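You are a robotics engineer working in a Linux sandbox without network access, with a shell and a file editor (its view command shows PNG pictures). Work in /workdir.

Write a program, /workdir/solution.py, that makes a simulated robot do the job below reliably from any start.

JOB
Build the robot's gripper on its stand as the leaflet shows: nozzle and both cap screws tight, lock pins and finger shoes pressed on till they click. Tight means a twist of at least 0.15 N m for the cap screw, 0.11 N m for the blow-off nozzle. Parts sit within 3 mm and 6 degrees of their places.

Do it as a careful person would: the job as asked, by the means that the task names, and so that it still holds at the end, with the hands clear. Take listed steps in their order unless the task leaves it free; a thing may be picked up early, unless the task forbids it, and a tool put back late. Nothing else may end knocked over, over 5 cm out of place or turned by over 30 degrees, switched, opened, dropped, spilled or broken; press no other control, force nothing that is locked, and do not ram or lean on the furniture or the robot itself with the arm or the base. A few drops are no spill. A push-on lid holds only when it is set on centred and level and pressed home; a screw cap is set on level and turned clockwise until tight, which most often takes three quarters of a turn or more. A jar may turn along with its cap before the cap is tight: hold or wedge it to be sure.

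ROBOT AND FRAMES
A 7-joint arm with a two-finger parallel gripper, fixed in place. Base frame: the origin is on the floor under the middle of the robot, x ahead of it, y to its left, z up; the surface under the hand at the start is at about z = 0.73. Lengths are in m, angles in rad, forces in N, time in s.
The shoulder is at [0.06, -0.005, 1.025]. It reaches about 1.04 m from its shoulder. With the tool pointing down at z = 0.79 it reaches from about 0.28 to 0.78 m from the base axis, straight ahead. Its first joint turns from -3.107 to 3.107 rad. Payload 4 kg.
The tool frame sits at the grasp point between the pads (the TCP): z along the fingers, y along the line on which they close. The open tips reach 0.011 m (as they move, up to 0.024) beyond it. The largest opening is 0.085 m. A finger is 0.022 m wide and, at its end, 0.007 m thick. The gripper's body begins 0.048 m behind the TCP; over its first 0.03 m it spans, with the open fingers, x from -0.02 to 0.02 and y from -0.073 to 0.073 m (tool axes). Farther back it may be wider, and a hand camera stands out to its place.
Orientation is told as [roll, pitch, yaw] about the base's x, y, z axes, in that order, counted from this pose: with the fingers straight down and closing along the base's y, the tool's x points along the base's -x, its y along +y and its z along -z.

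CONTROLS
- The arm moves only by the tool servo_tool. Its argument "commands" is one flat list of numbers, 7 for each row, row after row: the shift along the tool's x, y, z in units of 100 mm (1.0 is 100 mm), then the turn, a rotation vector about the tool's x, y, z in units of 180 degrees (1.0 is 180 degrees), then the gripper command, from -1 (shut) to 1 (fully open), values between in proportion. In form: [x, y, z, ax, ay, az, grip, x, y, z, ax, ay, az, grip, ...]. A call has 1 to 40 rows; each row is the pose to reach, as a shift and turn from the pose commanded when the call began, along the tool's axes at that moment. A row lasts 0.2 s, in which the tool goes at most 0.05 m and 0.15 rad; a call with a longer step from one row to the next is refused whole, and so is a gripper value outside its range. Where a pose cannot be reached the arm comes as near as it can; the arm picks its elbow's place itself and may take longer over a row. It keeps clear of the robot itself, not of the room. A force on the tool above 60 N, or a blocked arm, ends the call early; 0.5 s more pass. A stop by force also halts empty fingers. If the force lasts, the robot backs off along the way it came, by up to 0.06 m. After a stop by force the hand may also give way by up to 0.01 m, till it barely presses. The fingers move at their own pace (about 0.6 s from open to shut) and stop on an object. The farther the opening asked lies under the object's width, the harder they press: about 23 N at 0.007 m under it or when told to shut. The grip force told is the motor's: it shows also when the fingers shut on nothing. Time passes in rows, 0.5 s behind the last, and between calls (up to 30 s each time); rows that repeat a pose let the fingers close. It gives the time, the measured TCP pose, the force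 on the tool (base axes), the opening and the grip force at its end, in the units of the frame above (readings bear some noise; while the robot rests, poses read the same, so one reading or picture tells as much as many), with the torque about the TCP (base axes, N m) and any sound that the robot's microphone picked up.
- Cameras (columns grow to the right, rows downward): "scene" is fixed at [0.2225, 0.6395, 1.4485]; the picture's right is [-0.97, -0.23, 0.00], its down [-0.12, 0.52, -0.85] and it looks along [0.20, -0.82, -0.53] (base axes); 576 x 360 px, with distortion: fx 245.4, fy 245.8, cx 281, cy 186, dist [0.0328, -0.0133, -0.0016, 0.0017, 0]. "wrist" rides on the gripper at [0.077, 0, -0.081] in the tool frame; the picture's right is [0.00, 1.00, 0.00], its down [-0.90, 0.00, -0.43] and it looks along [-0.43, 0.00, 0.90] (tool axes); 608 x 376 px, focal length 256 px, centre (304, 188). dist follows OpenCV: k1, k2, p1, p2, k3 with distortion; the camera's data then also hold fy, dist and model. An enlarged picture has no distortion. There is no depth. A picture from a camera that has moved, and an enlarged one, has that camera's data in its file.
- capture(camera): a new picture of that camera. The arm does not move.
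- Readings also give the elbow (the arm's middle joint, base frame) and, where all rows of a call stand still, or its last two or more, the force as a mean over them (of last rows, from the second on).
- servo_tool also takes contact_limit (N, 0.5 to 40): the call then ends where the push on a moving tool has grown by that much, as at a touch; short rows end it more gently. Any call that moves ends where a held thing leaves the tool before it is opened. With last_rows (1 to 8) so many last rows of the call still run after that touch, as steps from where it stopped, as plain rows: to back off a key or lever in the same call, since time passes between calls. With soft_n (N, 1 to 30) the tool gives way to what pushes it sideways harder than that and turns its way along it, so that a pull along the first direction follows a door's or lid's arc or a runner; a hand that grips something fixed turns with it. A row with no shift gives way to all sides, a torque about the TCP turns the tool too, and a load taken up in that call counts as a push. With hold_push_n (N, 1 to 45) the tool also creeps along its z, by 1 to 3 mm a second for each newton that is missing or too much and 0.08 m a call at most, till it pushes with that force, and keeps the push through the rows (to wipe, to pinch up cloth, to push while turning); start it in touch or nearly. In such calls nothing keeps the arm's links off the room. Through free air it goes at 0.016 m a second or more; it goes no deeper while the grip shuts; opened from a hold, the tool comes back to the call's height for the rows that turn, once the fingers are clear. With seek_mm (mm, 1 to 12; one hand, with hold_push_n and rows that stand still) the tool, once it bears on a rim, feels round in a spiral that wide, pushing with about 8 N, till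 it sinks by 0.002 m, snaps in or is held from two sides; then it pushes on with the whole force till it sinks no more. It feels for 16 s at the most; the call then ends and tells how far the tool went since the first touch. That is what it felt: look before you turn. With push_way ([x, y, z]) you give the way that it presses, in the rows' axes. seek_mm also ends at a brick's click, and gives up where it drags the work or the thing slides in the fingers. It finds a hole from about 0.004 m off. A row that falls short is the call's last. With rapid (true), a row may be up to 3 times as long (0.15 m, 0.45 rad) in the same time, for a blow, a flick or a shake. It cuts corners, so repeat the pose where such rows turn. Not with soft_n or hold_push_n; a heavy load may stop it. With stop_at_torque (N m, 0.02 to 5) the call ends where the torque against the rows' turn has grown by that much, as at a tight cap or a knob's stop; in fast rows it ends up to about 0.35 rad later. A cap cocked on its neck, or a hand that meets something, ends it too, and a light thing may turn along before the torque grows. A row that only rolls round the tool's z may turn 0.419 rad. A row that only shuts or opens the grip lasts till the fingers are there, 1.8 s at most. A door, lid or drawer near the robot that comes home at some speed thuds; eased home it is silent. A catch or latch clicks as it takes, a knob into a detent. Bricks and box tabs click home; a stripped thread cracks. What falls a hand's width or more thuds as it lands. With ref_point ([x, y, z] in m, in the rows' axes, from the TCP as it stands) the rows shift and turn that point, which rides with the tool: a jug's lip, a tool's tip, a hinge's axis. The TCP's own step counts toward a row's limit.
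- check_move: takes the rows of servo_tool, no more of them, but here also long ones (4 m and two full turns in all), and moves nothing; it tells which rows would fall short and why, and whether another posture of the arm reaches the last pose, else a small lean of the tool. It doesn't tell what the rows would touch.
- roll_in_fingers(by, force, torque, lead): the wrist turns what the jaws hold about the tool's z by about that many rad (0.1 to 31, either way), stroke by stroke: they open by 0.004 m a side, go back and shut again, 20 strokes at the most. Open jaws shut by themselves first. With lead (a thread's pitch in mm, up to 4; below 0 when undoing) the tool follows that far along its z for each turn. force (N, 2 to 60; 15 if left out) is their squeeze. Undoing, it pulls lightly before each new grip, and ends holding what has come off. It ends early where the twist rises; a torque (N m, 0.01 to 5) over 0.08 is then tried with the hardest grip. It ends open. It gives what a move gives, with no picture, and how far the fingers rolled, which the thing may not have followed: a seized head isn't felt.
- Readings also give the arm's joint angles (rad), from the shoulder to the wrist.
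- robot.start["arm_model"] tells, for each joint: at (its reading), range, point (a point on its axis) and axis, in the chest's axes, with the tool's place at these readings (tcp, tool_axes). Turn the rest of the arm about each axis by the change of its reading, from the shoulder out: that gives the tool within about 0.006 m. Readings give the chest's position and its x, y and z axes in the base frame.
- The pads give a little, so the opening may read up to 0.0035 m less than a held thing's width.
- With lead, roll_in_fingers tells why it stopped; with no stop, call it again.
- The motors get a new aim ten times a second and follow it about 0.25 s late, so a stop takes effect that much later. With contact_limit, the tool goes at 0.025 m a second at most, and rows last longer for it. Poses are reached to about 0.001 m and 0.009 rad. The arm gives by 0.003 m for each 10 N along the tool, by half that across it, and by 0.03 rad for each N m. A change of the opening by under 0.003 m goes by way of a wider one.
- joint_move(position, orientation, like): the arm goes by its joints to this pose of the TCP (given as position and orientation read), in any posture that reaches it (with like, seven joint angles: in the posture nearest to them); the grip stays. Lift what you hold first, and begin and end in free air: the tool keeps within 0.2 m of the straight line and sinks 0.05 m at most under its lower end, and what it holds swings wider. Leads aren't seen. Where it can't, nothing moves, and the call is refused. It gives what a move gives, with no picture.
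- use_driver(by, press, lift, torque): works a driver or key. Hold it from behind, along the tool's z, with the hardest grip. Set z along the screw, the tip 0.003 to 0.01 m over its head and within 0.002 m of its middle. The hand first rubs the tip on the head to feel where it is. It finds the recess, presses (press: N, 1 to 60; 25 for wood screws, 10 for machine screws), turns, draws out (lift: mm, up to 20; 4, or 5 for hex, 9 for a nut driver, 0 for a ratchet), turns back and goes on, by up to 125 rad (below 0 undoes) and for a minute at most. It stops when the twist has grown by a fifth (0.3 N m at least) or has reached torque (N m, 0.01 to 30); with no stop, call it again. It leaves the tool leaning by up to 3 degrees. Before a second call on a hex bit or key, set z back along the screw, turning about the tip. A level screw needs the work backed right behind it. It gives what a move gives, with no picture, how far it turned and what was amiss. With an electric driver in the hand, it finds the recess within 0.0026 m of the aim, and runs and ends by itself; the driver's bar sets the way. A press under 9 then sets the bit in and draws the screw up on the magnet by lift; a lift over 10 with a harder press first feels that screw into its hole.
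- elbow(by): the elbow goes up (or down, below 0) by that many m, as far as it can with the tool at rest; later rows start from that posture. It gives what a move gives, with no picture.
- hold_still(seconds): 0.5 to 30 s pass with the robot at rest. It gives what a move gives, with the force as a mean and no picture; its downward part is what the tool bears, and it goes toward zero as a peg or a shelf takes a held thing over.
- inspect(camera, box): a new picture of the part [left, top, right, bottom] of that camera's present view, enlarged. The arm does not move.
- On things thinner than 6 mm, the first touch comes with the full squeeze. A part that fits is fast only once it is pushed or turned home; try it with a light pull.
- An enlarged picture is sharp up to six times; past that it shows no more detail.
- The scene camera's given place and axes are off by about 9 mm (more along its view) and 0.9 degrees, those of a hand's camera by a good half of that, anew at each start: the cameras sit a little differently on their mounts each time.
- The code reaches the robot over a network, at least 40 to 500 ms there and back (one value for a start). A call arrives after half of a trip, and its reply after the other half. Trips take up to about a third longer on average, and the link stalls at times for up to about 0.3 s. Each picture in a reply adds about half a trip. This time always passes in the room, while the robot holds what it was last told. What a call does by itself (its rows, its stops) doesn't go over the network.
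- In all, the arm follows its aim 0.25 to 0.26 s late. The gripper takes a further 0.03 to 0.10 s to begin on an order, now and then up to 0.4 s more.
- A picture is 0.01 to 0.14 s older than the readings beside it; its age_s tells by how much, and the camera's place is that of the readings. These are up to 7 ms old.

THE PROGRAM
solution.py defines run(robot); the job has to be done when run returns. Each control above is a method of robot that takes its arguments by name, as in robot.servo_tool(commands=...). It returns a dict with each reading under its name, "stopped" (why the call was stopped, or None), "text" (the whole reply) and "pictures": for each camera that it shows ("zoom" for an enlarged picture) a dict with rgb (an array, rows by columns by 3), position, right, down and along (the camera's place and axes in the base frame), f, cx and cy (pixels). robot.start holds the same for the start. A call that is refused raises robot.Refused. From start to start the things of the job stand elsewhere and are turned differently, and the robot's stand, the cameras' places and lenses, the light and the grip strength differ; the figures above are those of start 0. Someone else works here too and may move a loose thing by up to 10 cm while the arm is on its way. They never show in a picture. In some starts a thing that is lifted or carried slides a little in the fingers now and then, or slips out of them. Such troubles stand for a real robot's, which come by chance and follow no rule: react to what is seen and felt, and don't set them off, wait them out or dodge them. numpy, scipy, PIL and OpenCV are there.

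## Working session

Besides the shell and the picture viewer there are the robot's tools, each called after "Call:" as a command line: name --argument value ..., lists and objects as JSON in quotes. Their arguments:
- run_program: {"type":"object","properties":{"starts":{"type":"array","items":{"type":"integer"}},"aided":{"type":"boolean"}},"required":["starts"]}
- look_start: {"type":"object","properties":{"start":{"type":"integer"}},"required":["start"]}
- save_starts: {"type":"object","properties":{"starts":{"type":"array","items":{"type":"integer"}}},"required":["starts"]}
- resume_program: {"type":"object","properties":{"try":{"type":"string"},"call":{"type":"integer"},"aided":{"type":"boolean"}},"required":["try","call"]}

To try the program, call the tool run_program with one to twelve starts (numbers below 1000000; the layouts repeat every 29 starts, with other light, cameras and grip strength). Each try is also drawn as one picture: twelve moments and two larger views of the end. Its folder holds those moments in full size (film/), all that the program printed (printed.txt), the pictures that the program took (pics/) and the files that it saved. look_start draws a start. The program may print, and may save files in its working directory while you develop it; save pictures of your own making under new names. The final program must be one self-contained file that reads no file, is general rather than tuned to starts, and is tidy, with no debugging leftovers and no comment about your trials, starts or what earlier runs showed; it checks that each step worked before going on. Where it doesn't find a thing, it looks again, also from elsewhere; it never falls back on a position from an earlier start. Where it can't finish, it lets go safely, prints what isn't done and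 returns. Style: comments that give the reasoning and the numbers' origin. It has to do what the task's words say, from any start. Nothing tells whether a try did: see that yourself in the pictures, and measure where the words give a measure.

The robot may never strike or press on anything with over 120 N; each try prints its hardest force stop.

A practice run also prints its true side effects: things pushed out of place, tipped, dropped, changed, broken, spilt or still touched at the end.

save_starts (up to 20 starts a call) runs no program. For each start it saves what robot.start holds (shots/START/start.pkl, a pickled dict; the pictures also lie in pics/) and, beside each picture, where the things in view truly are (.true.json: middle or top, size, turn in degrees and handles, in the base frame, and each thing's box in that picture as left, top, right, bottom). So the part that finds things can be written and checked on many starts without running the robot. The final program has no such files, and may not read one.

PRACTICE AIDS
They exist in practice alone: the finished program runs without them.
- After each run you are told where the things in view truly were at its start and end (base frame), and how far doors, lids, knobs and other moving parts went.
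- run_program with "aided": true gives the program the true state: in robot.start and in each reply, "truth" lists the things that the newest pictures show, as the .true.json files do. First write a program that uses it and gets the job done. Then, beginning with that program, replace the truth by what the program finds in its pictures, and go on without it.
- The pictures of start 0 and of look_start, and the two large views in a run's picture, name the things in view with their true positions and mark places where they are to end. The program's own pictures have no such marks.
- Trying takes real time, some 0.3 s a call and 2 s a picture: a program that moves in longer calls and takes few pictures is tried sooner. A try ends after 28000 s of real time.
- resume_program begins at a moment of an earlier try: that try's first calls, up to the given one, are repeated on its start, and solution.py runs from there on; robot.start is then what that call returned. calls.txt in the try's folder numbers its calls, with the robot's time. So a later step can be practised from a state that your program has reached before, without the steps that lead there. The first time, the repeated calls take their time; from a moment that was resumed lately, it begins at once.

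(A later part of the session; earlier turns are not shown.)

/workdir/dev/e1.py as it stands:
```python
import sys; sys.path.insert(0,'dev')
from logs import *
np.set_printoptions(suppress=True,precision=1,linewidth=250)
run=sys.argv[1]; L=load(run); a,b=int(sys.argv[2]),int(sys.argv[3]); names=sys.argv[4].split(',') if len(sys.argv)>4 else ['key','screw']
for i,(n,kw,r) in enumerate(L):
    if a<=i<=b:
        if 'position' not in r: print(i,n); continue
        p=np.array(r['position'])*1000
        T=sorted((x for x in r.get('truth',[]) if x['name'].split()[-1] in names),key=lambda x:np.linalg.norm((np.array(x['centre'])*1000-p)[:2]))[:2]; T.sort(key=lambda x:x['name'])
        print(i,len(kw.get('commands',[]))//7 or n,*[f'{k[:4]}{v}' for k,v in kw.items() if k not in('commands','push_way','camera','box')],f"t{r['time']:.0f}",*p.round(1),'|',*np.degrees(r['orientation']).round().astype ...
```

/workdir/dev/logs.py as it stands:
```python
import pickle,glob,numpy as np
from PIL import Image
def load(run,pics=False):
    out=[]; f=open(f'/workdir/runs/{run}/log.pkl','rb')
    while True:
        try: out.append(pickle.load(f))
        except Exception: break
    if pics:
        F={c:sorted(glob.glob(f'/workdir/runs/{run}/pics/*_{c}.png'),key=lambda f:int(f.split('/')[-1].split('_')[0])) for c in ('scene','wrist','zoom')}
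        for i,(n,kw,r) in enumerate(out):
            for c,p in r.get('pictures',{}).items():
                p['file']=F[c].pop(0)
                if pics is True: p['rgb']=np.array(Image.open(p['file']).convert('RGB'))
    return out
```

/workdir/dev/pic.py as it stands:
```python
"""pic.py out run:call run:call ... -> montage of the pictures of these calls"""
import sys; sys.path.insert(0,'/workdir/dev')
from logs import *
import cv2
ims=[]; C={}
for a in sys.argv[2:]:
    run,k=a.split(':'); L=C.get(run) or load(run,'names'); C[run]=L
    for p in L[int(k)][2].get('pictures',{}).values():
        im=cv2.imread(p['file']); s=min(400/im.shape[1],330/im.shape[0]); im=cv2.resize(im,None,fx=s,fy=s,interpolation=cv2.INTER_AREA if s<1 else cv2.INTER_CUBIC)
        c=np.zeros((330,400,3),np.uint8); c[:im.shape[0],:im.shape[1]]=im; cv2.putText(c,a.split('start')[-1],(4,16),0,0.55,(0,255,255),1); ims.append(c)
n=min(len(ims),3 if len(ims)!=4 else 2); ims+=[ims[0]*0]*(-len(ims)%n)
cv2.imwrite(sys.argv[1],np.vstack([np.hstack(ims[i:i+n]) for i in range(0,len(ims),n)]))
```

View /tmp/m.png

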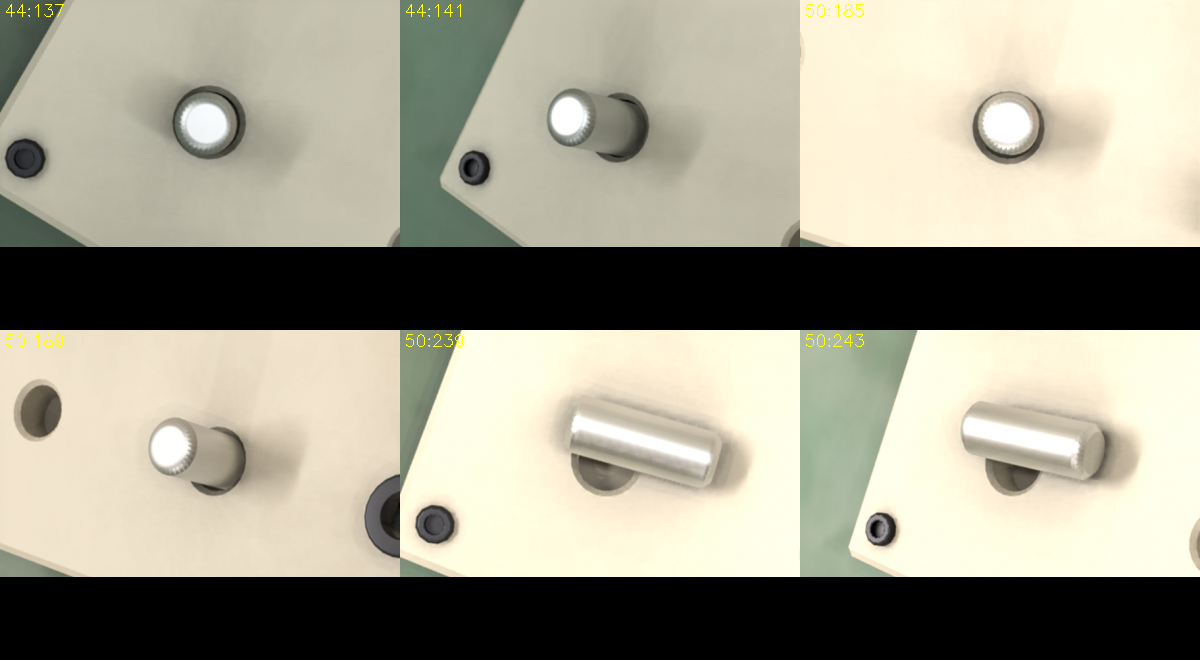

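```bash
cd /workdir; awk '/== 9 /{p=1} p' runs/029_start170/trace.txt | cut -c1-200 | head -40; echo; awk '/== 1 /{p=1} /== 2 /{p=0} p' runs/029_start170/trace.txt | grep -v "measure" | cut -c1-150 | head -60
```

```text
[534 1534s cpu685] == 9 putting the key back
[536 1544s cpu686]    . servo_tool {'contact_limit': 2} | stopped in row 20: the force on the tool changed by as much as was asked; the commanded pose now lies on the row's line, as far along as the t
[537 1545s cpu686]  press 2 None z 28.1 F [-0.6  0.6  2.4]
[539 1546s cpu686]  tip [-0.8 -0.  -0. ] 0.4deg err [ 0.1  0.  -0.1] dyaw 0.0 tilt 0/1
[540 1550s cpu686]    . servo_tool {} | heard: thud | stopped in row 15: the held thing left the tool; the commanded pose is now the measured one 
[540 1550s cpu686] !! TROUBLE <run_path>.Trouble: the hex key has left the fingers
[542 1554s cpu686]  discover hex key
[552 1570s cpu691]  measure hex key [183. 179.   9.] b0.29 err [-41.2 -35.4 -52.7] dyaw 0.3 tilt 90/180
[552 1570s cpu691]  measure hex key [183. 179.   9.] b0.29 err [-41.1 -35.4 -53. ] dyaw 0.3 tilt 90/180
[556 1579s cpu695]  measure hex key [115. 259.   5.] b0.32 err [ 39.   32.5 -56.9] dyaw 0.2 tilt 83/180
[556 1579s cpu695]  measure hex key [115. 259.  11.] b0.20 err [ 38.7  31.7 -51.2] dyaw -0.2 tilt 90/180
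[556 1579s cpu698]  discover hex key
[600 1651s cpu706]  measure hex key [183. 179.   9.] b0.29 err [-41.1 -35.3 -52.9] dyaw 0.3 tilt 90/180
[600 1651s cpu706]  measure hex key [183. 179.   9.] b0.29 err [-41.1 -35.4 -53. ] dyaw 0.3 tilt 90/180
[606 1665s cpu710]  measure hex key [115. 258.  -2.] b0.28 err [ 37.9  31.9 -64.1] dyaw -0.5 tilt 78/180
[606 1665s cpu710]  measure hex key [114. 261.  16.] b0.09 err [ 41.3  33.1 -46.1] dyaw -1.4 tilt 91/180
[606 1665s cpu713]  discover hex key
[606 1665s cpu713] !! TROUBLE <run_path>.Trouble: the hex key is not to be seen
[608 1672s cpu713]  discover hex key
[620 1691s cpu718]  measure hex key [183. 179.  10.] b0.29 err [-41.2 -35.3 -52.3] dyaw 0.2 tilt 90/180
[620 1691s cpu718]  measure hex key [183. 179.   9.] b0.30 err [-41.1 -35.4 -53. ] dyaw 0.3 tilt 90/180
[624 1700s cpu722]  measure hex key [114. 259.   7.] b0.27 err [ 39.5  33.3 -54.8] dyaw 0.3 tilt 87/180
[624 1700s cpu722]  measure hex key [115. 259.   7.] b0.29 err [ 39.2  32.5 -55.1] dyaw 0.4 tilt 84/180
[624 1700s cpu725]  discover hex key
[670 1778s cpu732]  measure hex key [182. 179.   9.] b0.29 err [-41.3 -35.1 -52.8] dyaw 0.2 tilt 90/180
[670 1778s cpu732]  measure hex key [182. 179.   9.] b0.29 err [-41.2 -35.1 -53. ] dyaw 0.2 tilt 90/180
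[676 1789s cpu736]  measure hex key [115. 259.   7.] b0.28 err [ 39.5  32.4 -54.9] dyaw 0.1 tilt 86/180
[676 1789s cpu736]  measure hex key [115. 259.   7.] b0.30 err [ 39.2  32.4 -54.9] dyaw 0.4 tilt 85/180
[676 1789s cpu739]  discover hex key
[676 1789s cpu739] !! TROUBLE <run_path>.Trouble: the hex key is not to be seen
[678 1796s cpu739]  discover hex key
[688 1813s cpu744]  measure hex key [183. 179.  10.] b0.30 err [-41.2 -35.2 -51.9] dyaw 0.2 tilt 90/180
[688 1813s cpu744]  measure hex key [182. 179.   9.] b0.27 err [-41.1 -35.1 -53. ] dyaw 0.2 tilt 90/180
[688 1813s cpu747]  discover hex key
[734 1891s cpu757]  measure hex key [114. 259.   5.] b0.30 err [ 38.8  33.  -57.4] dyaw 0.4 tilt 83/180
[734 1891s cpu757]  measure hex key [114. 258.  11.] b0.18 err [ 38.5  33.2 -51.4] dyaw 0.8 tilt 90/180
[734 1891s cpu760]  discover hex key
[734 1891s cpu760] !! TROUBLE <run_path>.Trouble: the hex key is not to be seen
[736 1898s cpu760]  discover hex key
[746 1915s cpu765]  measure hex key [183. 179.   9.] b0.30 err [-41.2 -35.3 -52.9] dyaw 0.2 tilt 90/180

[71 151s cpu42] == 1 clearing the stand
[75 159s cpu64]  plan NONE
[75 159s cpu74]  rescue NONE
[75 159s cpu134]  sweep [array([-55.9,  29.4,  14.3]), array([-55.9, -32.5,  14.3])] 59
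[80 206s cpu134]  nudged
[88 220s cpu149]  plan NONE
[88 220s cpu158]  rescue NONE
[88 220s cpu208]  sweep None None
[88 220s cpu208]  nudged
[92 256s cpu216]  rescue NONE
[92 256s cpu271]  sweep None None
[92 256s cpu271]  nudged
[96 292s cpu283]  plan NONE
[96 292s cpu290]  rescue NONE
[96 292s cpu338]  sweep [array([-31.2, -41.9,  15.3]), array([-42.1, -18.7,  15.3])] 85
[103 342s cpu338]  nudged
[103 342s cpu338] !! TROUBLE <run_path>.Trouble: the cap screw could not be taken up
[105 345s cpu338] == 1 clearing the stand
[113 363s cpu360]  plan NONE
[113 363s cpu368]  rescue NONE
[113 363s cpu426]  sweep [array([-55.1, -30.9,  15.4]), array([-56.2,  19.6,  15.4])] 58
[118 408s cpu426]  nudged
[126 428s cpu436]  plan NONE
[126 428s cpu450]  plan NONE
[126 428s cpu451]  plan NONE
[126 428s cpu452]  plan NONE
[126 428s cpu452]  plan NONE
[126 428s cpu453]  plan NONE
[126 428s cpu454]  plan NONE
[126 428s cpu454]  plan NONE
[126 428s cpu455]  plan NONE
[126 428s cpu456]  plan NONE
[126 428s cpu456]  plan NONE
[126 428s cpu457]  plan NONE
[126 428s cpu457]  rescue 35/32 w7 o19/19 c0.0/1.0 at[-7. -3.]
[136 471s cpu457]  pick False width 18.9
[142 483s cpu473]  plan NONE
[142 483s cpu474]  plan NONE
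[142 483s cpu475]  plan NONE
[142 483s cpu475]  plan NONE
[142 483s cpu476]  plan NONE
[142 483s cpu477]  plan NONE
[142 483s cpu477]  plan NONE
[142 483s cpu478]  plan NONE
[142 483s cpu479]  plan NONE
[142 483s cpu479]  plan NONE
[142 483s cpu479]  rescue 43/42 w7 o22/19 c0.0/0.8 at[ 8. -3.]
[144 512s cpu480]  pick False width 22.5
[144 512s cpu538]  sweep [array([-41.6,  58.4,  16.2]), array([-51.2,  26.9,  16.2])] 58
[149 558s cpu539]  nudged
[159 576s cpu568]  plan NONE
[159 576s cpu576]  rescue NONE
[159 576s cpu635]  sweep [array([-49.6,   1.5,  14.5]), array([-31.3,  41.1,  14.5])] 85
[166 627s cpu635]  nudged
[166 627s cpu635] !! TROUBLE <run_path>.Trouble: the cap screw could not be taken up
[168 630s cpu635] == 1 clearing the stand
[180 657s cpu647]  plan 4/45 w13 o25/25 c0.6/0.6 at[ 0. -4.]
[188 679s cpu647]  pick True width 12.9
[190 686s cpu648]  hold [0. 0. 0.] 0.0deg err [-0.7 -1.3 -0.2] tilt 0/2
[194 692s cpu648]    . servo_tool {'contact_limit': 7} | stopped in row 7: the force on the tool changed by as much as was asked; the commanded pose n
```

```bash
cd /workdir; for s in 41 63; do grep -n -B6 -A4 "above 60\|60 N\|force on the tool rose\|too high" runs/029_start$s/trace.txt | cut -c1-260; done; grep -ho "stopped in row [0-9]*: [a-z ]*" runs/029_start*/trace.txt | sed 's/row [0-9]*//' | sort | uniq -c
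```

```text
394-[730 1719s cpu115]  hold [0. 0. 0.] 0.0deg err [ 0.5 -0.7  0.1] tilt 0/1
395-[733 1726s cpu115]    . servo_tool {'contact_limit': 7} | stopped in row 17: the force on the tool changed by as much as was asked; the commanded pose now lies on the row's line, as far along as the tool got 
396-[734 1728s cpu115]  press 10 None z 97.9 F [-2.6  0.9 10. ]
397-[734 1728s cpu115]  lowered [-0.6 -0.3  3.9] F [-2.6  0.9 10. ]
398-[735 1730s cpu115]    . servo_tool {'hold_push_n': 22} | heard: snap 
399-[735 1730s cpu115]  press 22 None z 90.7 F [-4.8  0.5 21. ]
400:[736 1731s cpu115]    . servo_tool {} | stops so far: 1, the hardest at 60 N | stopped in row 1: the force on the tool passed its limit at 60 N (the readings are from after the stop); the commanded pose is now the measured one 
401:[737 1734s cpu115]    . servo_tool {'contact_limit': 15} | stops so far: 1, the hardest at 60 N 
402-[737 1734s cpu115] == 18 mounting the left shoe
403:[738 1740s cpu116]    . servo_tool {} | stops so far: 1, the hardest at 60 N 
404:[740 1743s cpu116]    . servo_tool {} | stops so far: 1, the hardest at 60 N 
405:[742 1747s cpu116]    . servo_tool {} | stops so far: 1, the hardest at 60 N 
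406-[743 1747s cpu116]  measure finger shoe [-215.  -19.   38.] b0.89 err [ 1.5 -0.1  0.5] dyaw -0.3 tilt 0/0
407-[743 1747s cpu116]  measure finger shoe [-215.  -19.   38.] b0.89 err [ 1.5 -0.1  0.6] dyaw -0.3 tilt 0/0
408-[743 1747s cpu116]  plan 0/0 w24 o36/36 c0.0/0.2 at[ 0. -6.]
409:[744 1752s cpu117]    . servo_tool {} | stops so far: 1, the hardest at 60 N 
410:[746 1754s cpu117]    . servo_tool {'contact_limit': 6} | stops so far: 1, the hardest at 60 N 
411:[747 1755s cpu117]    . servo_tool {'contact_limit': 6} | stops so far: 1, the hardest at 60 N 
412:[748 1756s cpu117]    . servo_tool {'contact_limit': 6} | stops so far: 1, the hardest at 60 N 
413:[749 1759s cpu117]    . servo_tool {'contact_limit': 6} | stops so far: 1, the hardest at 60 N 
414:[750 1760s cpu117]    . servo_tool {} | stops so far: 1, the hardest at 60 N 
415:[751 1761s cpu117]    . servo_tool {'contact_limit': 20} | stops so far: 1, the hardest at 60 N 
416-[751 1761s cpu117]  pick True width 23.9
417:[752 1767s cpu117]    . servo_tool {} | stops so far: 1, the hardest at 60 N 
418:[754 1770s cpu117]    . servo_tool {} | stops so far: 1, the hardest at 60 N 
419-[755 1770s cpu117]  hold [0. 0. 0.] 0.0deg err [ 0.8 -0.7 -0. ] dyaw -0.0 tilt 0/0
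420:[756 1772s cpu117]    . servo_tool {'contact_limit': 5} | stops so far: 1, the hardest at 60 N 
421:[757 1773s cpu117]    . servo_tool {'contact_limit': 5} | stops so far: 1, the hardest at 60 N 
422:[758 1775s cpu117]    . servo_tool {'contact_limit': 7} | stops so far: 1, the hardest at 60 N | stopped in row 8: the force on the tool changed by as much as was asked; the commanded pose now lies on the row's line, as far along as the tool got 
423:[759 1777s cpu117]    . servo_tool {'hold_push_n': 5} | stops so far: 1, the hardest at 60 N 
424-[759 1777s cpu117]  press 5 None z 153.3 F [-0.8 -0.8  1.8]
425:[760 1779s cpu117]    . servo_tool {'hold_push_n': 10, 'seek_mm': 4} | the tool went since the first touch: [-0.0002, -0.0005, -0.0008] | heard: snap | stops so far: 1, the hardest at 60 N | stopped in row 2: it sank and bears again, or is held from two si
426-[760 1779s cpu117]  press 10 None z 143.9 F [0.5 0.8 0.9]
427-[760 1779s cpu117]  lowered [-0.4 -0.3 -0.1] F [0.5 0.8 0.9]
428:[761 1780s cpu117]    . servo_tool {} | stops so far: 1, the hardest at 60 N 
429:[762 1783s cpu117]    . servo_tool {'contact_limit': 15} | stops so far: 1, the hardest at 60 N 
430-[762 1783s cpu117] == 19 mounting the right shoe
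431:[763 1787s cpu117]    . servo_tool {} | stops so far: 1, the hardest at 60 N 
432:[765 1790s cpu117]    . servo_tool {} | stops so far: 1, the hardest at 60 N 
433:[767 1794s cpu117]    . servo_tool {} | stops so far: 1, the hardest at 60 N 
434-[768 1794s cpu118]  measure finger shoe [-214.   34.   37.] b0.96 err [ 1.4 -0.3  0.4] dyaw -0.0 tilt 0/0
435-[768 1794s cpu118]  measure finger shoe [-214.   34.   38.] b0.96 err [ 1.4 -0.4  0.5] dyaw -0.0 tilt 0/0
436-[768 1794s cpu118]  plan 0/0 w16 o28/28 c0.0/0.0 at[ 0. -6.]
437:[769 1797s cpu118]    . servo_tool {} | stops so far: 1, the hardest at 60 N 
438:[771 1799s cpu118]    . servo_tool {'contact_limit': 6} | stops so far: 1, the hardest at 60 N 
439:[772 1800s cpu118]    . servo_tool {'contact_limit': 6} | stops so far: 1, the hardest at 60 N 
440:[773 1803s cpu118]    . servo_tool {'contact_limit': 6} | stops so far: 1, the hardest at 60 N 
441:[774 1804s cpu118]    . servo_tool {} | stops so far: 1, the hardest at 60 N 
442:[775 1805s cpu118]    . servo_tool {'contact_limit': 20} | stops so far: 1, the hardest at 60 N 
443-[775 1805s cpu118]  pick True width 16.1
444:[776 1810s cpu118]    . servo_tool {} | stops so far: 1, the hardest at 60 N 
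445-[777 1810s cpu119]  hold [0. 0. 0.] 0.0deg err [ 1.1 -0.1 -0.6] dyaw 0.4 tilt 0/0
446:[778 1812s cpu119]    . servo_tool {'contact_limit': 5} | stops so far: 1, the hardest at 60 N 
447:[779 1813s cpu119]    . servo_tool {'contact_limit': 5} | stops so far: 1, the hardest at 60 N 
448:[780 1816s cpu119]    . servo_tool {'contact_limit': 7} | heard: snap | stops so far: 1, the hardest at 60 N 
449-[780 1816s cpu119]  lowered [0.4 0.1 0. ] F [-1.4  0.8  6.2]
450:[781 1817s cpu119]    . servo_tool {} | stops so far: 1, the hardest at 60 N 
451:[782 1820s cpu119]    . servo_tool {'contact_limit': 15} | stops so far: 1, the hardest at 60 N 
452:[783 1822s cpu119]    . servo_tool {'contact_limit': 10} | stops so far: 1, the hardest at 60 N 
453-[783 1822s cpu119] end
286-[626 1623s cpu213]  hold [0. 0. 0.] 0.0deg err [ 1.3 -0.1 -0.4] tilt 0/0
287-[629 1630s cpu213]    . servo_tool {'contact_limit': 7} | stopped in row 16: the force on the tool changed by as much as was asked; the commanded pose now lies on the row's line, as far along as the tool got 
288-[630 1633s cpu213]  press 10 None z 97.7 F [-4.4 -0.2 10.7]
289-[630 1633s cpu213]  lowered [0.  0.5 3.7] F [-4.4 -0.2 10.7]
290-[631 1636s cpu213]    . servo_tool {'hold_push_n': 22} | heard: snap 
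291-[631 1636s cpu213]  press 22 None z 92.8 F [-9.2  0.5 21.3]
292:[632 1637s cpu213]    . servo_tool {} | stops so far: 1, the hardest at 60 N | stopped in row 1: the force on the tool passed its limit at 60 N (the readings are from after the stop); the commanded pose is now the measured one 
293:[633 1639s cpu213]    . servo_tool {'contact_limit': 15} | stops so far: 1, the hardest at 60 N 
294-[633 1639s cpu213] == 18 mounting the left shoe
295:[634 1643s cpu214]    . servo_tool {} | stops so far: 1, the hardest at 60 N 
296:[636 1646s cpu214]    . servo_tool {} | stops so far: 1, the hardest at 60 N 
297-[637 1646s cpu214]  measure finger shoe [-270.  -10.   37.] b0.90 err [ 1.2 -0.   0.2] dyaw -0.2 tilt 0/0
298-[637 1646s cpu214]  measure finger shoe [-270.  -10.   38.] b0.89 err [ 1.2 -0.1  0.6] dyaw -0.2 tilt 0/0
299-[637 1646s cpu214]  plan 0/0 w16 o28/28 c0.0/0.0 at[ 0. -6.]
300:[638 1651s cpu214]    . servo_tool {} | stops so far: 1, the hardest at 60 N 
301:[640 1653s cpu214]    . servo_tool {'contact_limit': 6} | stops so far: 1, the hardest at 60 N 
302:[641 1654s cpu214]    . servo_tool {'contact_limit': 6} | stops so far: 1, the hardest at 60 N 
303:[642 1655s cpu214]    . servo_tool {'contact_limit': 6} | stops so far: 1, the hardest at 60 N 
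304:[643 1658s cpu214]    . servo_tool {'contact_limit': 6} | stops so far: 1, the hardest at 60 N 
305:[644 1659s cpu214]    . servo_tool {} | stops so far: 1, the hardest at 60 N 
306:[645 1660s cpu214]    . servo_tool {'contact_limit': 20} | stops so far: 1, the hardest at 60 N 
307-[645 1660s cpu214]  pick True width 16.1
308:[646 1666s cpu215]    . servo_tool {} | stops so far: 1, the hardest at 60 N 
309-[647 1666s cpu215]  hold [0. 0. 0.] 0.0deg err [1.6 0.3 0.3] dyaw 0.1 tilt 0/0
310:[648 1667s cpu215]    . servo_tool {'contact_limit': 5} | stops so far: 1, the hardest at 60 N 
311:[649 1669s cpu215]    . servo_tool {'contact_limit': 5} | stops so far: 1, the hardest at 60 N 
312:[650 1672s cpu215]    . servo_tool {'contact_limit': 7} | heard: snap | stops so far: 1, the hardest at 60 N | stopped in row 14: the force on the tool changed by as much as was asked; the commanded pose now lies on the row's line, as far along as the tool
313-[650 1672s cpu215]  lowered [-0.   0.5  0.4] F [1.3 0.1 0.3]
314:[651 1674s cpu215]    . servo_tool {} | stops so far: 1, the hardest at 60 N 
315:[652 1676s cpu215]    . servo_tool {'contact_limit': 15} | stops so far: 1, the hardest at 60 N 
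316-[652 1676s cpu215] == 19 mounting the right shoe
317:[653 1680s cpu215]    . servo_tool {} | stops so far: 1, the hardest at 60 N 
318:[655 1683s cpu215]    . servo_tool {} | stops so far: 1, the hardest at 60 N 
319-[656 1683s cpu215]  measure finger shoe [-284.   37.   37.] b0.95 err [ 1.7 -0.6  0.4] dyaw 0.5 tilt 0/0
320-[656 1683s cpu216]  measure finger shoe [-284.   37.   38.] b0.95 err [ 1.7 -0.6  0.6] dyaw 0.5 tilt 0/0
321-[656 1683s cpu216]  plan 0/0 w16 o28/28 c0.1/0.0 at[ 0. -6.]
322:[657 1688s cpu216]    . servo_tool {} | stops so far: 1, the hardest at 60 N 
323:[659 1690s cpu216]    . servo_tool {'contact_limit': 6} | stops so far: 1, the hardest at 60 N 
324:[660 1692s cpu216]    . servo_tool {'contact_limit': 6} | stops so far: 1, the hardest at 60 N 
325:[661 1694s cpu216]    . servo_tool {'contact_limit': 6} | stops so far: 1, the hardest at 60 N 
326:[662 1696s cpu216]    . servo_tool {} | stops so far: 1, the hardest at 60 N 
327:[663 1697s cpu216]    . servo_tool {'contact_limit': 20} | stops so far: 1, the hardest at 60 N 
328-[663 1697s cpu216]  pick True width 16.2
329:[664 1702s cpu216]    . servo_tool {} | stops so far: 1, the hardest at 60 N 
330-[665 1702s cpu216]  hold [0. 0. 0.] 0.0deg err [ 0.6 -0.4  0. ] dyaw 0.1 tilt 0/1
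331:[666 1704s cpu216]    . servo_tool {'contact_limit': 5} | stops so far: 1, the hardest at 60 N 
332:[667 1706s cpu216]    . servo_tool {'contact_limit': 5} | stops so far: 1, the hardest at 60 N 
333:[668 1709s cpu216]    . servo_tool {'contact_limit': 7} | heard: snap | stops so far: 1, the hardest at 60 N 
334-[668 1709s cpu216]  lowered [-0.2  0.1  0. ] F [-0.6  1.2  5.5]
335:[669 1710s cpu216]    . servo_tool {} | stops so far: 1, the hardest at 60 N 
336:[670 1713s cpu216]    . servo_tool {'contact_limit': 15} | stops so far: 1, the hardest at 60 N 
337:[671 1715s cpu216]    . servo_tool {'contact_limit': 10} | stops so far: 1, the hardest at 60 N 
338-[671 1715s cpu216] end
     14 stopped in : it sank and bears again
    552 stopped in : the force on the tool changed by as much as was asked
      2 stopped in : the force on the tool passed its limit at 
      4 stopped in : the held thing left the tool
     44 stopped in : the torque grew by the amount asked
```

```bash
cd /workdir; python3 dev/e1.py 029_start41 727 738 pin finger 2>&1 | cut -c1-230; python3 dev/e1.py 029_start63 624 634 pin 2>&1 | cut -c1-230;  python3 dev/e1.py 029_start170 535 543 key 2>&1 | cut -c1-230; python3 dev/pic.py /tmp/m.png 029_start170:{543..556} 029_start41:730 029_start63:626
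```

```text
727 29 t1715 615.4 -100.9 910.7 | 0 0 90 F 0 0 0 w16.0  | pin 615 -97 880 y-48 t1 | pin 615 -13 841 y-119 t0
728 elbow by0.1 t1718 615.0 -101.1 910.8 | 0 0 90 F 0 0 0 w16.0  | pin 615 -97 880 y-48 t1 | pin 615 -13 841 y-119 t0
729 3 t1719 614.7 -101.0 909.6 | 0 0 90 F -1 0 0 w16.0  | pin 615 -97 879 y-48 t1 | pin 615 -13 841 y-119 t0
730 inspect
731 3 cont5 t1720 613.9 -101.2 894.9 | 0 0 90 F 0 0 -1 w16.0  | pin 614 -97 864 y-48 t1 | pin 615 -13 841 y-119 t0
732 3 cont5 t1722 613.9 -101.2 894.9 | 0 0 90 F -1 1 0 w16.0  | pin 614 -97 864 y-48 t1 | pin 615 -13 841 y-119 t0
733 18 cont7 t1726 613.7 -101.1 876.4 | 0 0 90 F 0 0 0 w16.0 STOP | pin 614 -97 846 y-48 t0 | pin 615 -13 841 y-119 t0
734 8 hold10 t1728 613.8 -101.4 875.9 | 0 0 90 F -3 1 10 w16.0  | pin 614 -97 845 y-48 t0 | pin 615 -13 841 y-119 t0
735 10 hold22 t1730 613.9 -101.2 868.7 | 0 0 90 F -5 0 21 w16.0  heard: snap | pin 614 -97 840 y-48 t0 | pin 615 -13 841 y-119 t0
736 1 t1731 614.6 -102.0 866.2 | 0 0 90 F -1 0 0 w18.3 STOP | pin 614 -97 841 y-48 t0 | pin 615 -13 841 y-119 t0
737 4 cont15 t1734 614.3 -102.1 910.7 | 0 0 90 F 0 0 0 w28.4  | pin 614 -97 841 y-48 t0 | pin 615 -13 841 y-119 t0
738 24 t1740 547.6 147.5 857.0 | 0 17 -163 F 1 1 0 w85.3  | pin 615 -13 841 y-119 t0 | pin 614 -97 841 y-48 t0
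624 4 cont20 t1617 512.4 148.6 794.2 | 0 0 180 F 0 -1 1 w15.6  | pin 519 149 764 y-150 t0 | pin 615 -13 840 y-13 t0
625 24 t1623 613.6 -103.4 909.6 | 0 0 -105 F 0 0 0 w15.6  | pin 615 -97 879 y-75 t0 | pin 615 -13 840 y-13 t0
626 inspect
627 3 cont5 t1625 613.7 -104.0 894.4 | 0 0 -105 F 0 1 0 w15.6  | pin 616 -98 864 y-75 t0 | pin 615 -13 840 y-13 t0
628 3 cont5 t1626 613.8 -103.9 894.7 | 0 0 -105 F 0 -1 0 w15.6  | pin 616 -98 865 y-75 t0 | pin 615 -13 840 y-13 t0
629 18 cont7 t1630 614.0 -103.4 876.4 | 0 0 -105 F 0 0 1 w15.6 STOP | pin 616 -97 846 y-75 t1 | pin 615 -13 840 y-13 t0
630 8 hold10 t1633 614.1 -103.6 875.2 | 0 0 -105 F -4 0 11 w15.6  | pin 616 -97 845 y-74 t1 | pin 615 -13 840 y-13 t0
631 10 hold22 t1636 614.2 -103.4 870.3 | 0 0 -105 F -9 0 21 w15.6  heard: snap | pin 616 -97 841 y-74 t1 | pin 615 -13 840 y-13 t0
632 1 t1637 615.1 -103.8 866.2 | 0 0 -105 F -1 0 2 w20.7 STOP | pin 616 -97 841 y-74 t0 | pin 615 -13 840 y-13 t0
633 4 cont15 t1639 615.6 -104.8 911.2 | 0 0 -105 F 0 0 0 w27.8  | pin 616 -97 841 y-74 t0 | pin 615 -13 840 y-13 t0
634 12 t1643 558.5 195.7 857.7 | 0 17 -158 F 0 -1 0 w84.5  | pin 615 -13 840 y-13 t0 | pin 616 -97 841 y-74 t0
535 19 t1539 646.0 273.2 902.3 | 0 6 -150 F 1 1 -1 w71.9  | key 645 273 846 y-60 t1
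536 24 cont2 t1544 646.2 274.4 876.5 | 0 6 -150 F 0 0 0 w71.9 STOP | key 645 274 820 y-60 t1
537 4 hold2 t1545 646.2 274.4 876.5 | 0 6 -150 F -1 1 2 w71.9  | key 645 274 820 y-60 t1
538 3 t1546 645.6 273.8 899.4 | 0 6 -150 F -1 0 0 w71.9  | key 644 273 843 y-60 t1
539 inspect
540 23 t1550 742.1 -89.3 985.6 | 0 6 -174 F -1 -5 0 w0.0 STOP heard: thud | key 834 -103 792 y130 t180
541 1 t1551 742.3 -82.9 986.6 | 0 6 -174 F 0 0 0 w8.0  | key 834 -103 792 y130 t180
542 4 cont15 t1554 736.6 -84.0 1031.7 | 0 6 -174 F -1 1 -1 w8.0  | key 834 -103 792 y130 t180
543 8 t1556 632.1 -30.0 1069.6 | 0 17 180 F 0 0 0 w85.1  | key 834 -103 792 y130 t180
```

View /tmp/m.png

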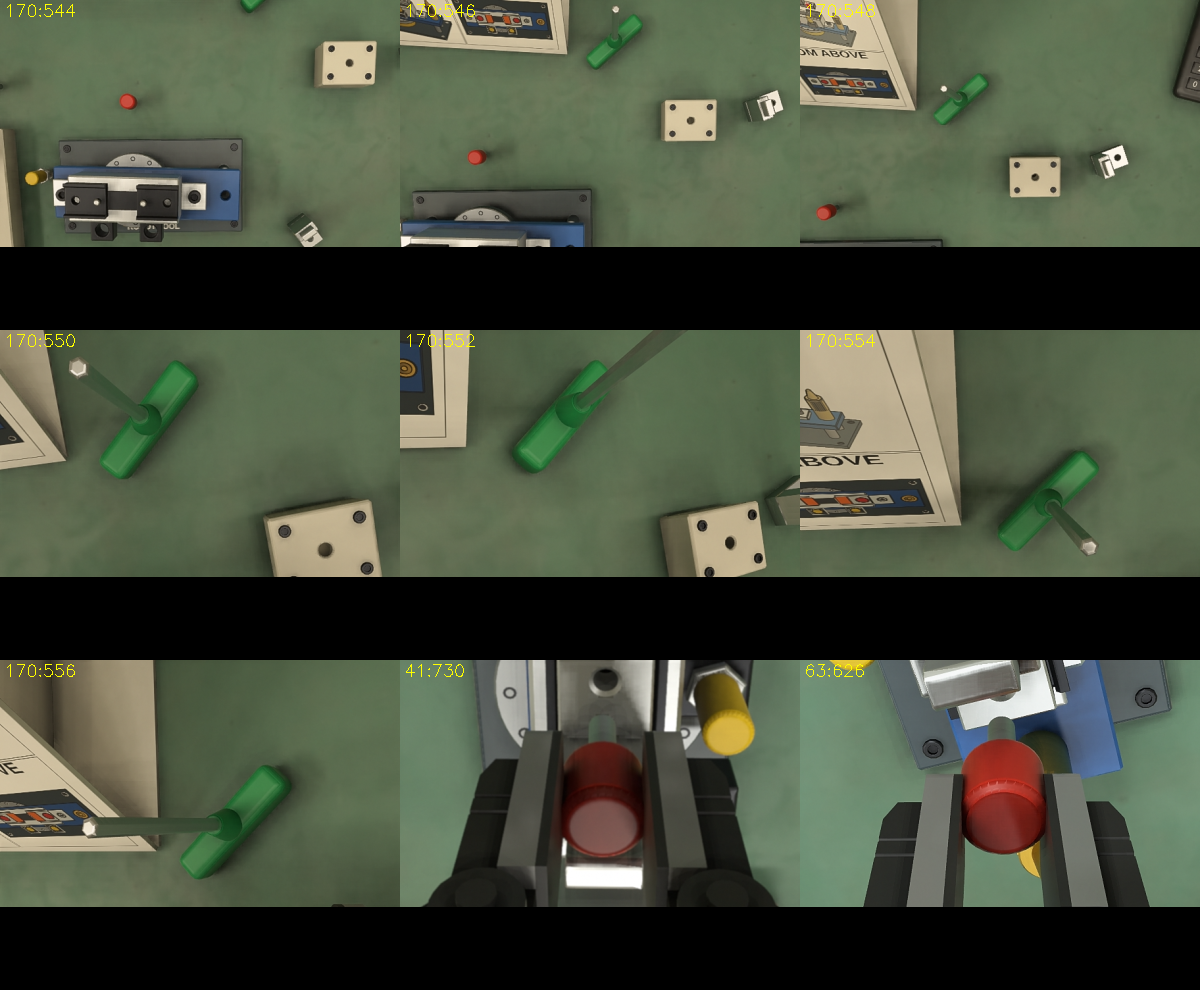

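```bash
cd /workdir; cat dev/e7.py | cut -c1-200; python3 dev/e7.py 029_start41 029_start46 029_start52 029_start86 2>&1 | cut -c1-1800
```

```text
"""compact key stage summary"""
import re,sys,numpy as np
def vec(s): return np.array([float(x) for x in s.split()])
for run in sys.argv[1:]:
    print('---',run); o=''; pokes=[]; inside=False
    for l in open(f'/workdir/runs/{run}/trace.txt',errors='ignore'):
        m=re.match(r'\[(\d+) (\d+)s cpu\d+\]\s+(.*)',l)
        if not m: continue
        n,t,x=m.groups()
        if x.startswith('=='): inside=x.split()[1]=='8'
        if not inside: continue
        if x.startswith('poke'): pokes.append(vec(re.search(r'\[(.*)\]',x)[1]))
        elif x.startswith('entered'):
            p=pokes[-1] if pokes else np.zeros(3); f=pokes[0]-p if pokes else p
            o+=f' {len(pokes)}({p[0]:.1f},{p[1]:.1f}'+(f'|{f[0]:.1f},{f[1]:.1f})' if len(pokes)>1 else ')'); pokes=[]
        elif x.startswith('NOT in'): o+=f' NOT{len(pokes)}({pokes[0][0]:.1f},{pokes[0][1]:.1f},z{pokes[0][2]:.0f})' if pokes else ' NOT0'; pokes=[]
        elif x.startswith('plan') or x.startswith('rescue'): o+=f'\n [{n}] '+re.sub(r' c[0-9./]*| o\d+/\d+','',x)
        elif x.startswith('tip ') or x.startswith('screw '): o+=f'\n [{n}] '+re.sub(r'\s+',' ',x)
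        elif x.startswith('range'): o+=' '+x
        elif x.startswith('!!'): o+='\n '+x.split('Trouble:')[-1]
        elif x.startswith('driven'): o+=' DRIVEN'
    print(o)
--- 029_start41

 [234] plan 15/15 w72 at[ -0. -18.]
 [247] tip [-0.1 -0.2 -0. ] 0.1deg err [ 0.7 -0.2 0.1] dyaw -0.1 tilt 0/0 range 308.3
 [249] screw [-0.7 0.3] err [ 0. -0.2 -0. ] tilt 0/0 1(-65.8,-0.5) 1(-66.3,0.1) 1(-66.4,0.2) 1(-66.2,0.3) 1(-66.0,0.3) 1(-66.3,0.4) 1(-66.0,0.6) 1(-66.2,0.4) DRIVEN range 308.3
 [300] screw [-2.2 0.7] err [0.9 0.2 0. ] tilt 0/0 1(65.5,-2.2) 1(66.4,-2.2) 1(66.0,-2.3) 1(65.8,-2.5) NOT8(65.2,-2.7,z74)
 [353] tip [0.3 0.2 1.2] 0.3deg err [ 2.1 -0. -0.1] dyaw 0.1 tilt 0/2
 [355] screw [-0.7 0.1] err [0.1 0.3 0.7] tilt 0/0 15(65.7,-4.9|-1.8,0.9) 1(65.3,-4.6) 1(65.5,-2.9) 1(65.2,-2.8) 1(65.1,-2.7)
  the screw binds 3 mm above its seat
 [467] tip [-1. -0.1 0.2] 0.4deg err [ 2.4 1.1 -0.1] dyaw 0.1 tilt 0/2
 [486] plan 15/15 w72 at[ -0. -18.]
 [499] tip [4.6 0.5 0.2] 2.3deg err [ 0.8 -0.2 -0.3] dyaw 0.0 tilt 2/2 range 308.3
 [501] screw [-0.3 0.6] err [ 0.5 0.2 -0.6] tilt 0/0 1(65.8,-2.6) DRIVEN
--- 029_start46

 [273] plan 8/8 w72 at[  0. -18.]
 [285] tip [-0.3 -0.7 0.4] 0.4deg err [0.4 0.7 0.3] dyaw -0.0 tilt 0/0 range 308.3
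 [287] screw [-0.7 -0.1] err [ 0.2 0.9 -0. ] tilt 0/0 1(-65.9,-0.1) 1(-65.7,0.1) 1(-65.4,0.2) 6(-66.0,0.0|1.3,1.9) NOT3(-64.4,1.2,z73)
 [343] tip [10.6 0.5 7.6] 5.8deg err [1. 1. 0.1] dyaw 0.0 tilt 6/7
 [345] screw [ 0.7 -0.3] err [-0.1 0.6 -0.3] tilt 0/0 2(-65.6,0.4|1.5,0.9) NOT8(-63.9,2.4,z72)
 [383] tip [-0.9 -0.1 -0.3] 0.4deg err [1.2 1.1 0.7] dyaw 0.2 tilt 0/1
 [385] screw [ 0.1 -0. ] err [ 0.1 0.5 -0.4] tilt 0/0 NOT3(-64.5,1.5,z72)
  the key does not go into the screw
 [400] tip [0.4 0.1 2.7] 0.3deg err [0.9 1.2 0.1] dyaw -0.0 tilt 0/1
 [431] plan 8/8 w72 at[  0. -18.]
 [443] tip [1.6 0.1 6. ] 1.2deg err [ 0.6 0.3 -0.1] dyaw -0.0 tilt 1/2 range 308.3
 [445] screw [-0.4 -0.1] err [ 0.4 0.4 -0.4] tilt 0/0 1(-65.8,0.2) 1(-65.8,0.2) 1(-66.1,0.4) DRIVEN range 308.3
 [466] screw [-1.5 0.2] err [-0.4 0.8 -0.2] tilt 0/0 1(65.4,-2.3) 2(66.2,-2.8|-1.8,-0.3) 1(65.8,-2.8) 1(65.6,-3.3) 3(66.2,-2.7|-0.2,-1.7) 1(65.9,-2.8) 1(66.0,-3.1) 1(65.9,-2.9) DRIVEN
--- 029_start52

 [278] plan 8/8 w72 at[  0. -18.]
 [292] tip [-0.6 -0.6 0.5] 0.4deg err [ 0.4 -1. 0.4] dyaw -0.3 tilt 1/0 range 308.3
 [294] screw [-0.4 -0.5] err [ 0. -0.6 -0.2] tilt 0/0 NOT1(-66.8,0.1,z80)
 [302] tip [2.9 0.4 3.4] 1.7deg err [ 0.8 -0.3 0.6] dyaw -0.0 tilt 2/2
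 [304] screw [0.3 0.2] err [ 0.3 -0.3 -0.2] tilt 0/0 3(-66.6,-0.5|-1.6,-0.7) 1(-66.6,-0.5) 2(-66.3,-0.4|0.7,-0.9) 1(-66.6,-0.6) NOT1(-67.6,-2.1,z76)
 [346] tip [2.7 0.1 3. ] 1.5deg err [ 1. -0.4 -0.2] dyaw -0.3 tilt 2/2
 [348] screw [-0.4 -0.2] err [-0.1 -0.6 -0.3] tilt 0/0 1(-66.1,-0.7) 1(-66.5,-0.5) NOT1(-67.9,-0.5,z74)
 [368] tip [0.4 0.3 3. ] 0.3deg err [ 1. -0.5 -0.7] dyaw -0.1 tilt 0/1
 [370] screw [ 0.1 -0.1] err [ 0. -0.7 -0.6] tilt 0/0 2(-66.3,-0.7|-1.7,0.4) NOT1(-67.4,-0.1,z73)
 [387] tip [-0.7 0.2 6.9] 0.1deg err [ 1.3 0. -0.1] dyaw 0.0 tilt 0/0
  the key has slid to the finger tips
 [393] tip [-0. -0. 0.] 0.0deg err [ 0.5 -0.6 -0.2] dyaw 0.0 tilt 0/0
 [424] plan 4/0 w72 at[  0. -18.]
 [436] tip [-2.6 0.1 6.4] 1.3deg err [ 0.6 -0.7 0. ] dyaw -0.1 tilt 1/1 range 308.3
 [438] screw [-0.4 -0.1] err [-0.1 -0.7 -0.7] tilt 0/0 2(-66.2,-0.6|1.4,1.3) DRIVEN range 308.3
 [450] screw [-1.3 -0.1] err [ 0.2 -0.5 -0.3] tilt 0/0 1(65.6,-1.2) 1(66.2,-2.0) 1(66.1,-2.4) NOT6(65.9,-2.6,z73)
 [499] tip [-0.1 -0.1 3.2] 0.1deg err [1.2 0. 0.5] dyaw -0.2 tilt 0/1
 [501] screw [-1.5 -0.1] err [-0.3 -0.7 -0.4] tilt 0/0 1(65.9,-3.2) NOT5(65.7,-3.1,z74)
 [527] tip [-0.5 -0.2 6.9] 0.2deg err [ 1. -0.6 0. ] dyaw 0.2 tilt 0/0
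  the key has slid to the finger tips
 [563] plan 32/58 w72 at[-7. -4.]>8/8 w72 at[  0. -18.]
 [579] tip [0.8 0. 0.5] 0.0deg err [-3.9 -0.9 0.1] dyaw -0.3 tilt 0/2
  the hex key stays 29 mm above its place
 [591] tip [-0.7 0. -0.4] 0.0deg err [-3.4 -1.2 0.2] dyaw 0.2 tilt 0/2
 [604] tip [-1.1 0. -0.7] 0.0deg err [-4.6 -1.1 0.1] dyaw -0.2 tilt 0/3
 [628] plan 8/8 w72 at[  0. -18.]
 [642] tip [ 4.7 0.2 -0.7] 2.3deg err [ 1.6 -0.4 5.9] dyaw 0.0 tilt 2/2 range 308.3
 [644] screw [-0.1 -0.1] err [-0. -0.8 -1.1] tilt 0/0 NOT2(65.8,-2.3,z78)
 [652] tip [-2.2 -0.1 4.9] 0.9deg err [ 1.2 -0.4 0.1] dyaw 0.3 tilt 1/0
 [654] screw [-0.1 0.1] err [-0.1 -0.7 -1.1] tilt 0/0 1(66.0,-2.8) 1(66.1,-3.1) 2(65.9,-3.0|0.8,0.1) DRIVEN
--- 029_start86

 [381] plan 30/30 w72 at[  0. -18.]
 [394] tip [ 0. -0.3 1. ] 0.3deg err [-0.8 0.6 -0. ] dyaw -0.0 tilt 1/1 range 213.7
 [396] screw [0.1 0.1] err [-0.8 1.1 0.3] tilt 0/0 1(-65.9,-0.0) 1(-67.0,1.0) 1(-66.4,1.2) 1(-66.9,1.8) 6(-65.7,1.5|-2.0,1.6) 1(-66.4,1.9) 2(-66.9,1.8|-1.2,1.3) NOT8(-67.7,3.2,z75)
 [482] tip [0.1 0.3 2. ] 0.5deg err [ 0.4 1.2 -0.4] dyaw -0.2 tilt 1/1
 [484] screw [ 1.5 -0.1] err [-0.2 1. 0.4] tilt 0/0 1(-67.6,0.5) 1(-66.3,0.3) 1(-66.3,0.2) 1(-66.3,-0.2) 1(-65.7,-0.6) NOT8(-65.7,-2.0,z70)
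 [541] tip [1.7 0.2 1.8] 1.2deg err [ 1.1 0.5 -0.4] dyaw 0.0 tilt 1/2
 [543] screw [-2.6 -0.6] err [-0.8 0.4 -0.3] tilt 0/0 1(-65.4,-1.0) DRIVEN range 205.7
 [553] screw [ 1.4 -0.1] err [-0. 0.7 0.4] tilt 0/0 1(66.1,1.4) 1(65.7,1.0) 6(65.8,-0.5|-0.6,1.2) NOT8(64.4,-1.2,z76)
 [613] tip [ 0.2 -0. 0.9] 0.3deg err [ 1.2 1.4 -0.1] dyaw -0.1 tilt 0/2
 [615] screw [-3.2 0.2] err [-0.2 0.9 -0.9] tilt 0/0 1(66.2,-1.7) 1(66.6,-2.0) 1(66.5,-2.2) 7(67.7,-2.7|-2.3,-0.3) 3(65.7,-1.8|1.7,-1.8) NOT8(64.6,-2.7,z74)
 [693] tip [1. 0. 1.8] 0.9deg err [2.6 0.3 0.1] dyaw -0.1 tilt 1/3
 [695] screw [-0.3 -0. ] err [-0.5 0.9 0.3] tilt 0/0 1(66.2,-2.2) 8(67.8,-3.0|-2.0,-0.6) NOT8(67.2,-3.9,z72)
 [755] tip [-2.3 -0.1 -0.8] 1.2deg err [ 2.7 0.8 -0.6] dyaw -0.2 tilt 1/2
 [757] screw [-0.2 -0.1] err [-0.7 0.7 -0.2] tilt 0/0 3(66.3,-2.0|-1.6,-1.7) NOT8(64.6,-2.5,z71)
 [797] tip [ 1.4 -0.1 0.9] 0.8deg err [ 2.2 2. -0.3] dyaw -0.3 tilt 1/4
 [799] screw [-0.2 -0.1] err [-0.9 0.7 -0.9] tilt 0/0 4(66.1,-2.2|-1.8,0.2) DRIVEN
```

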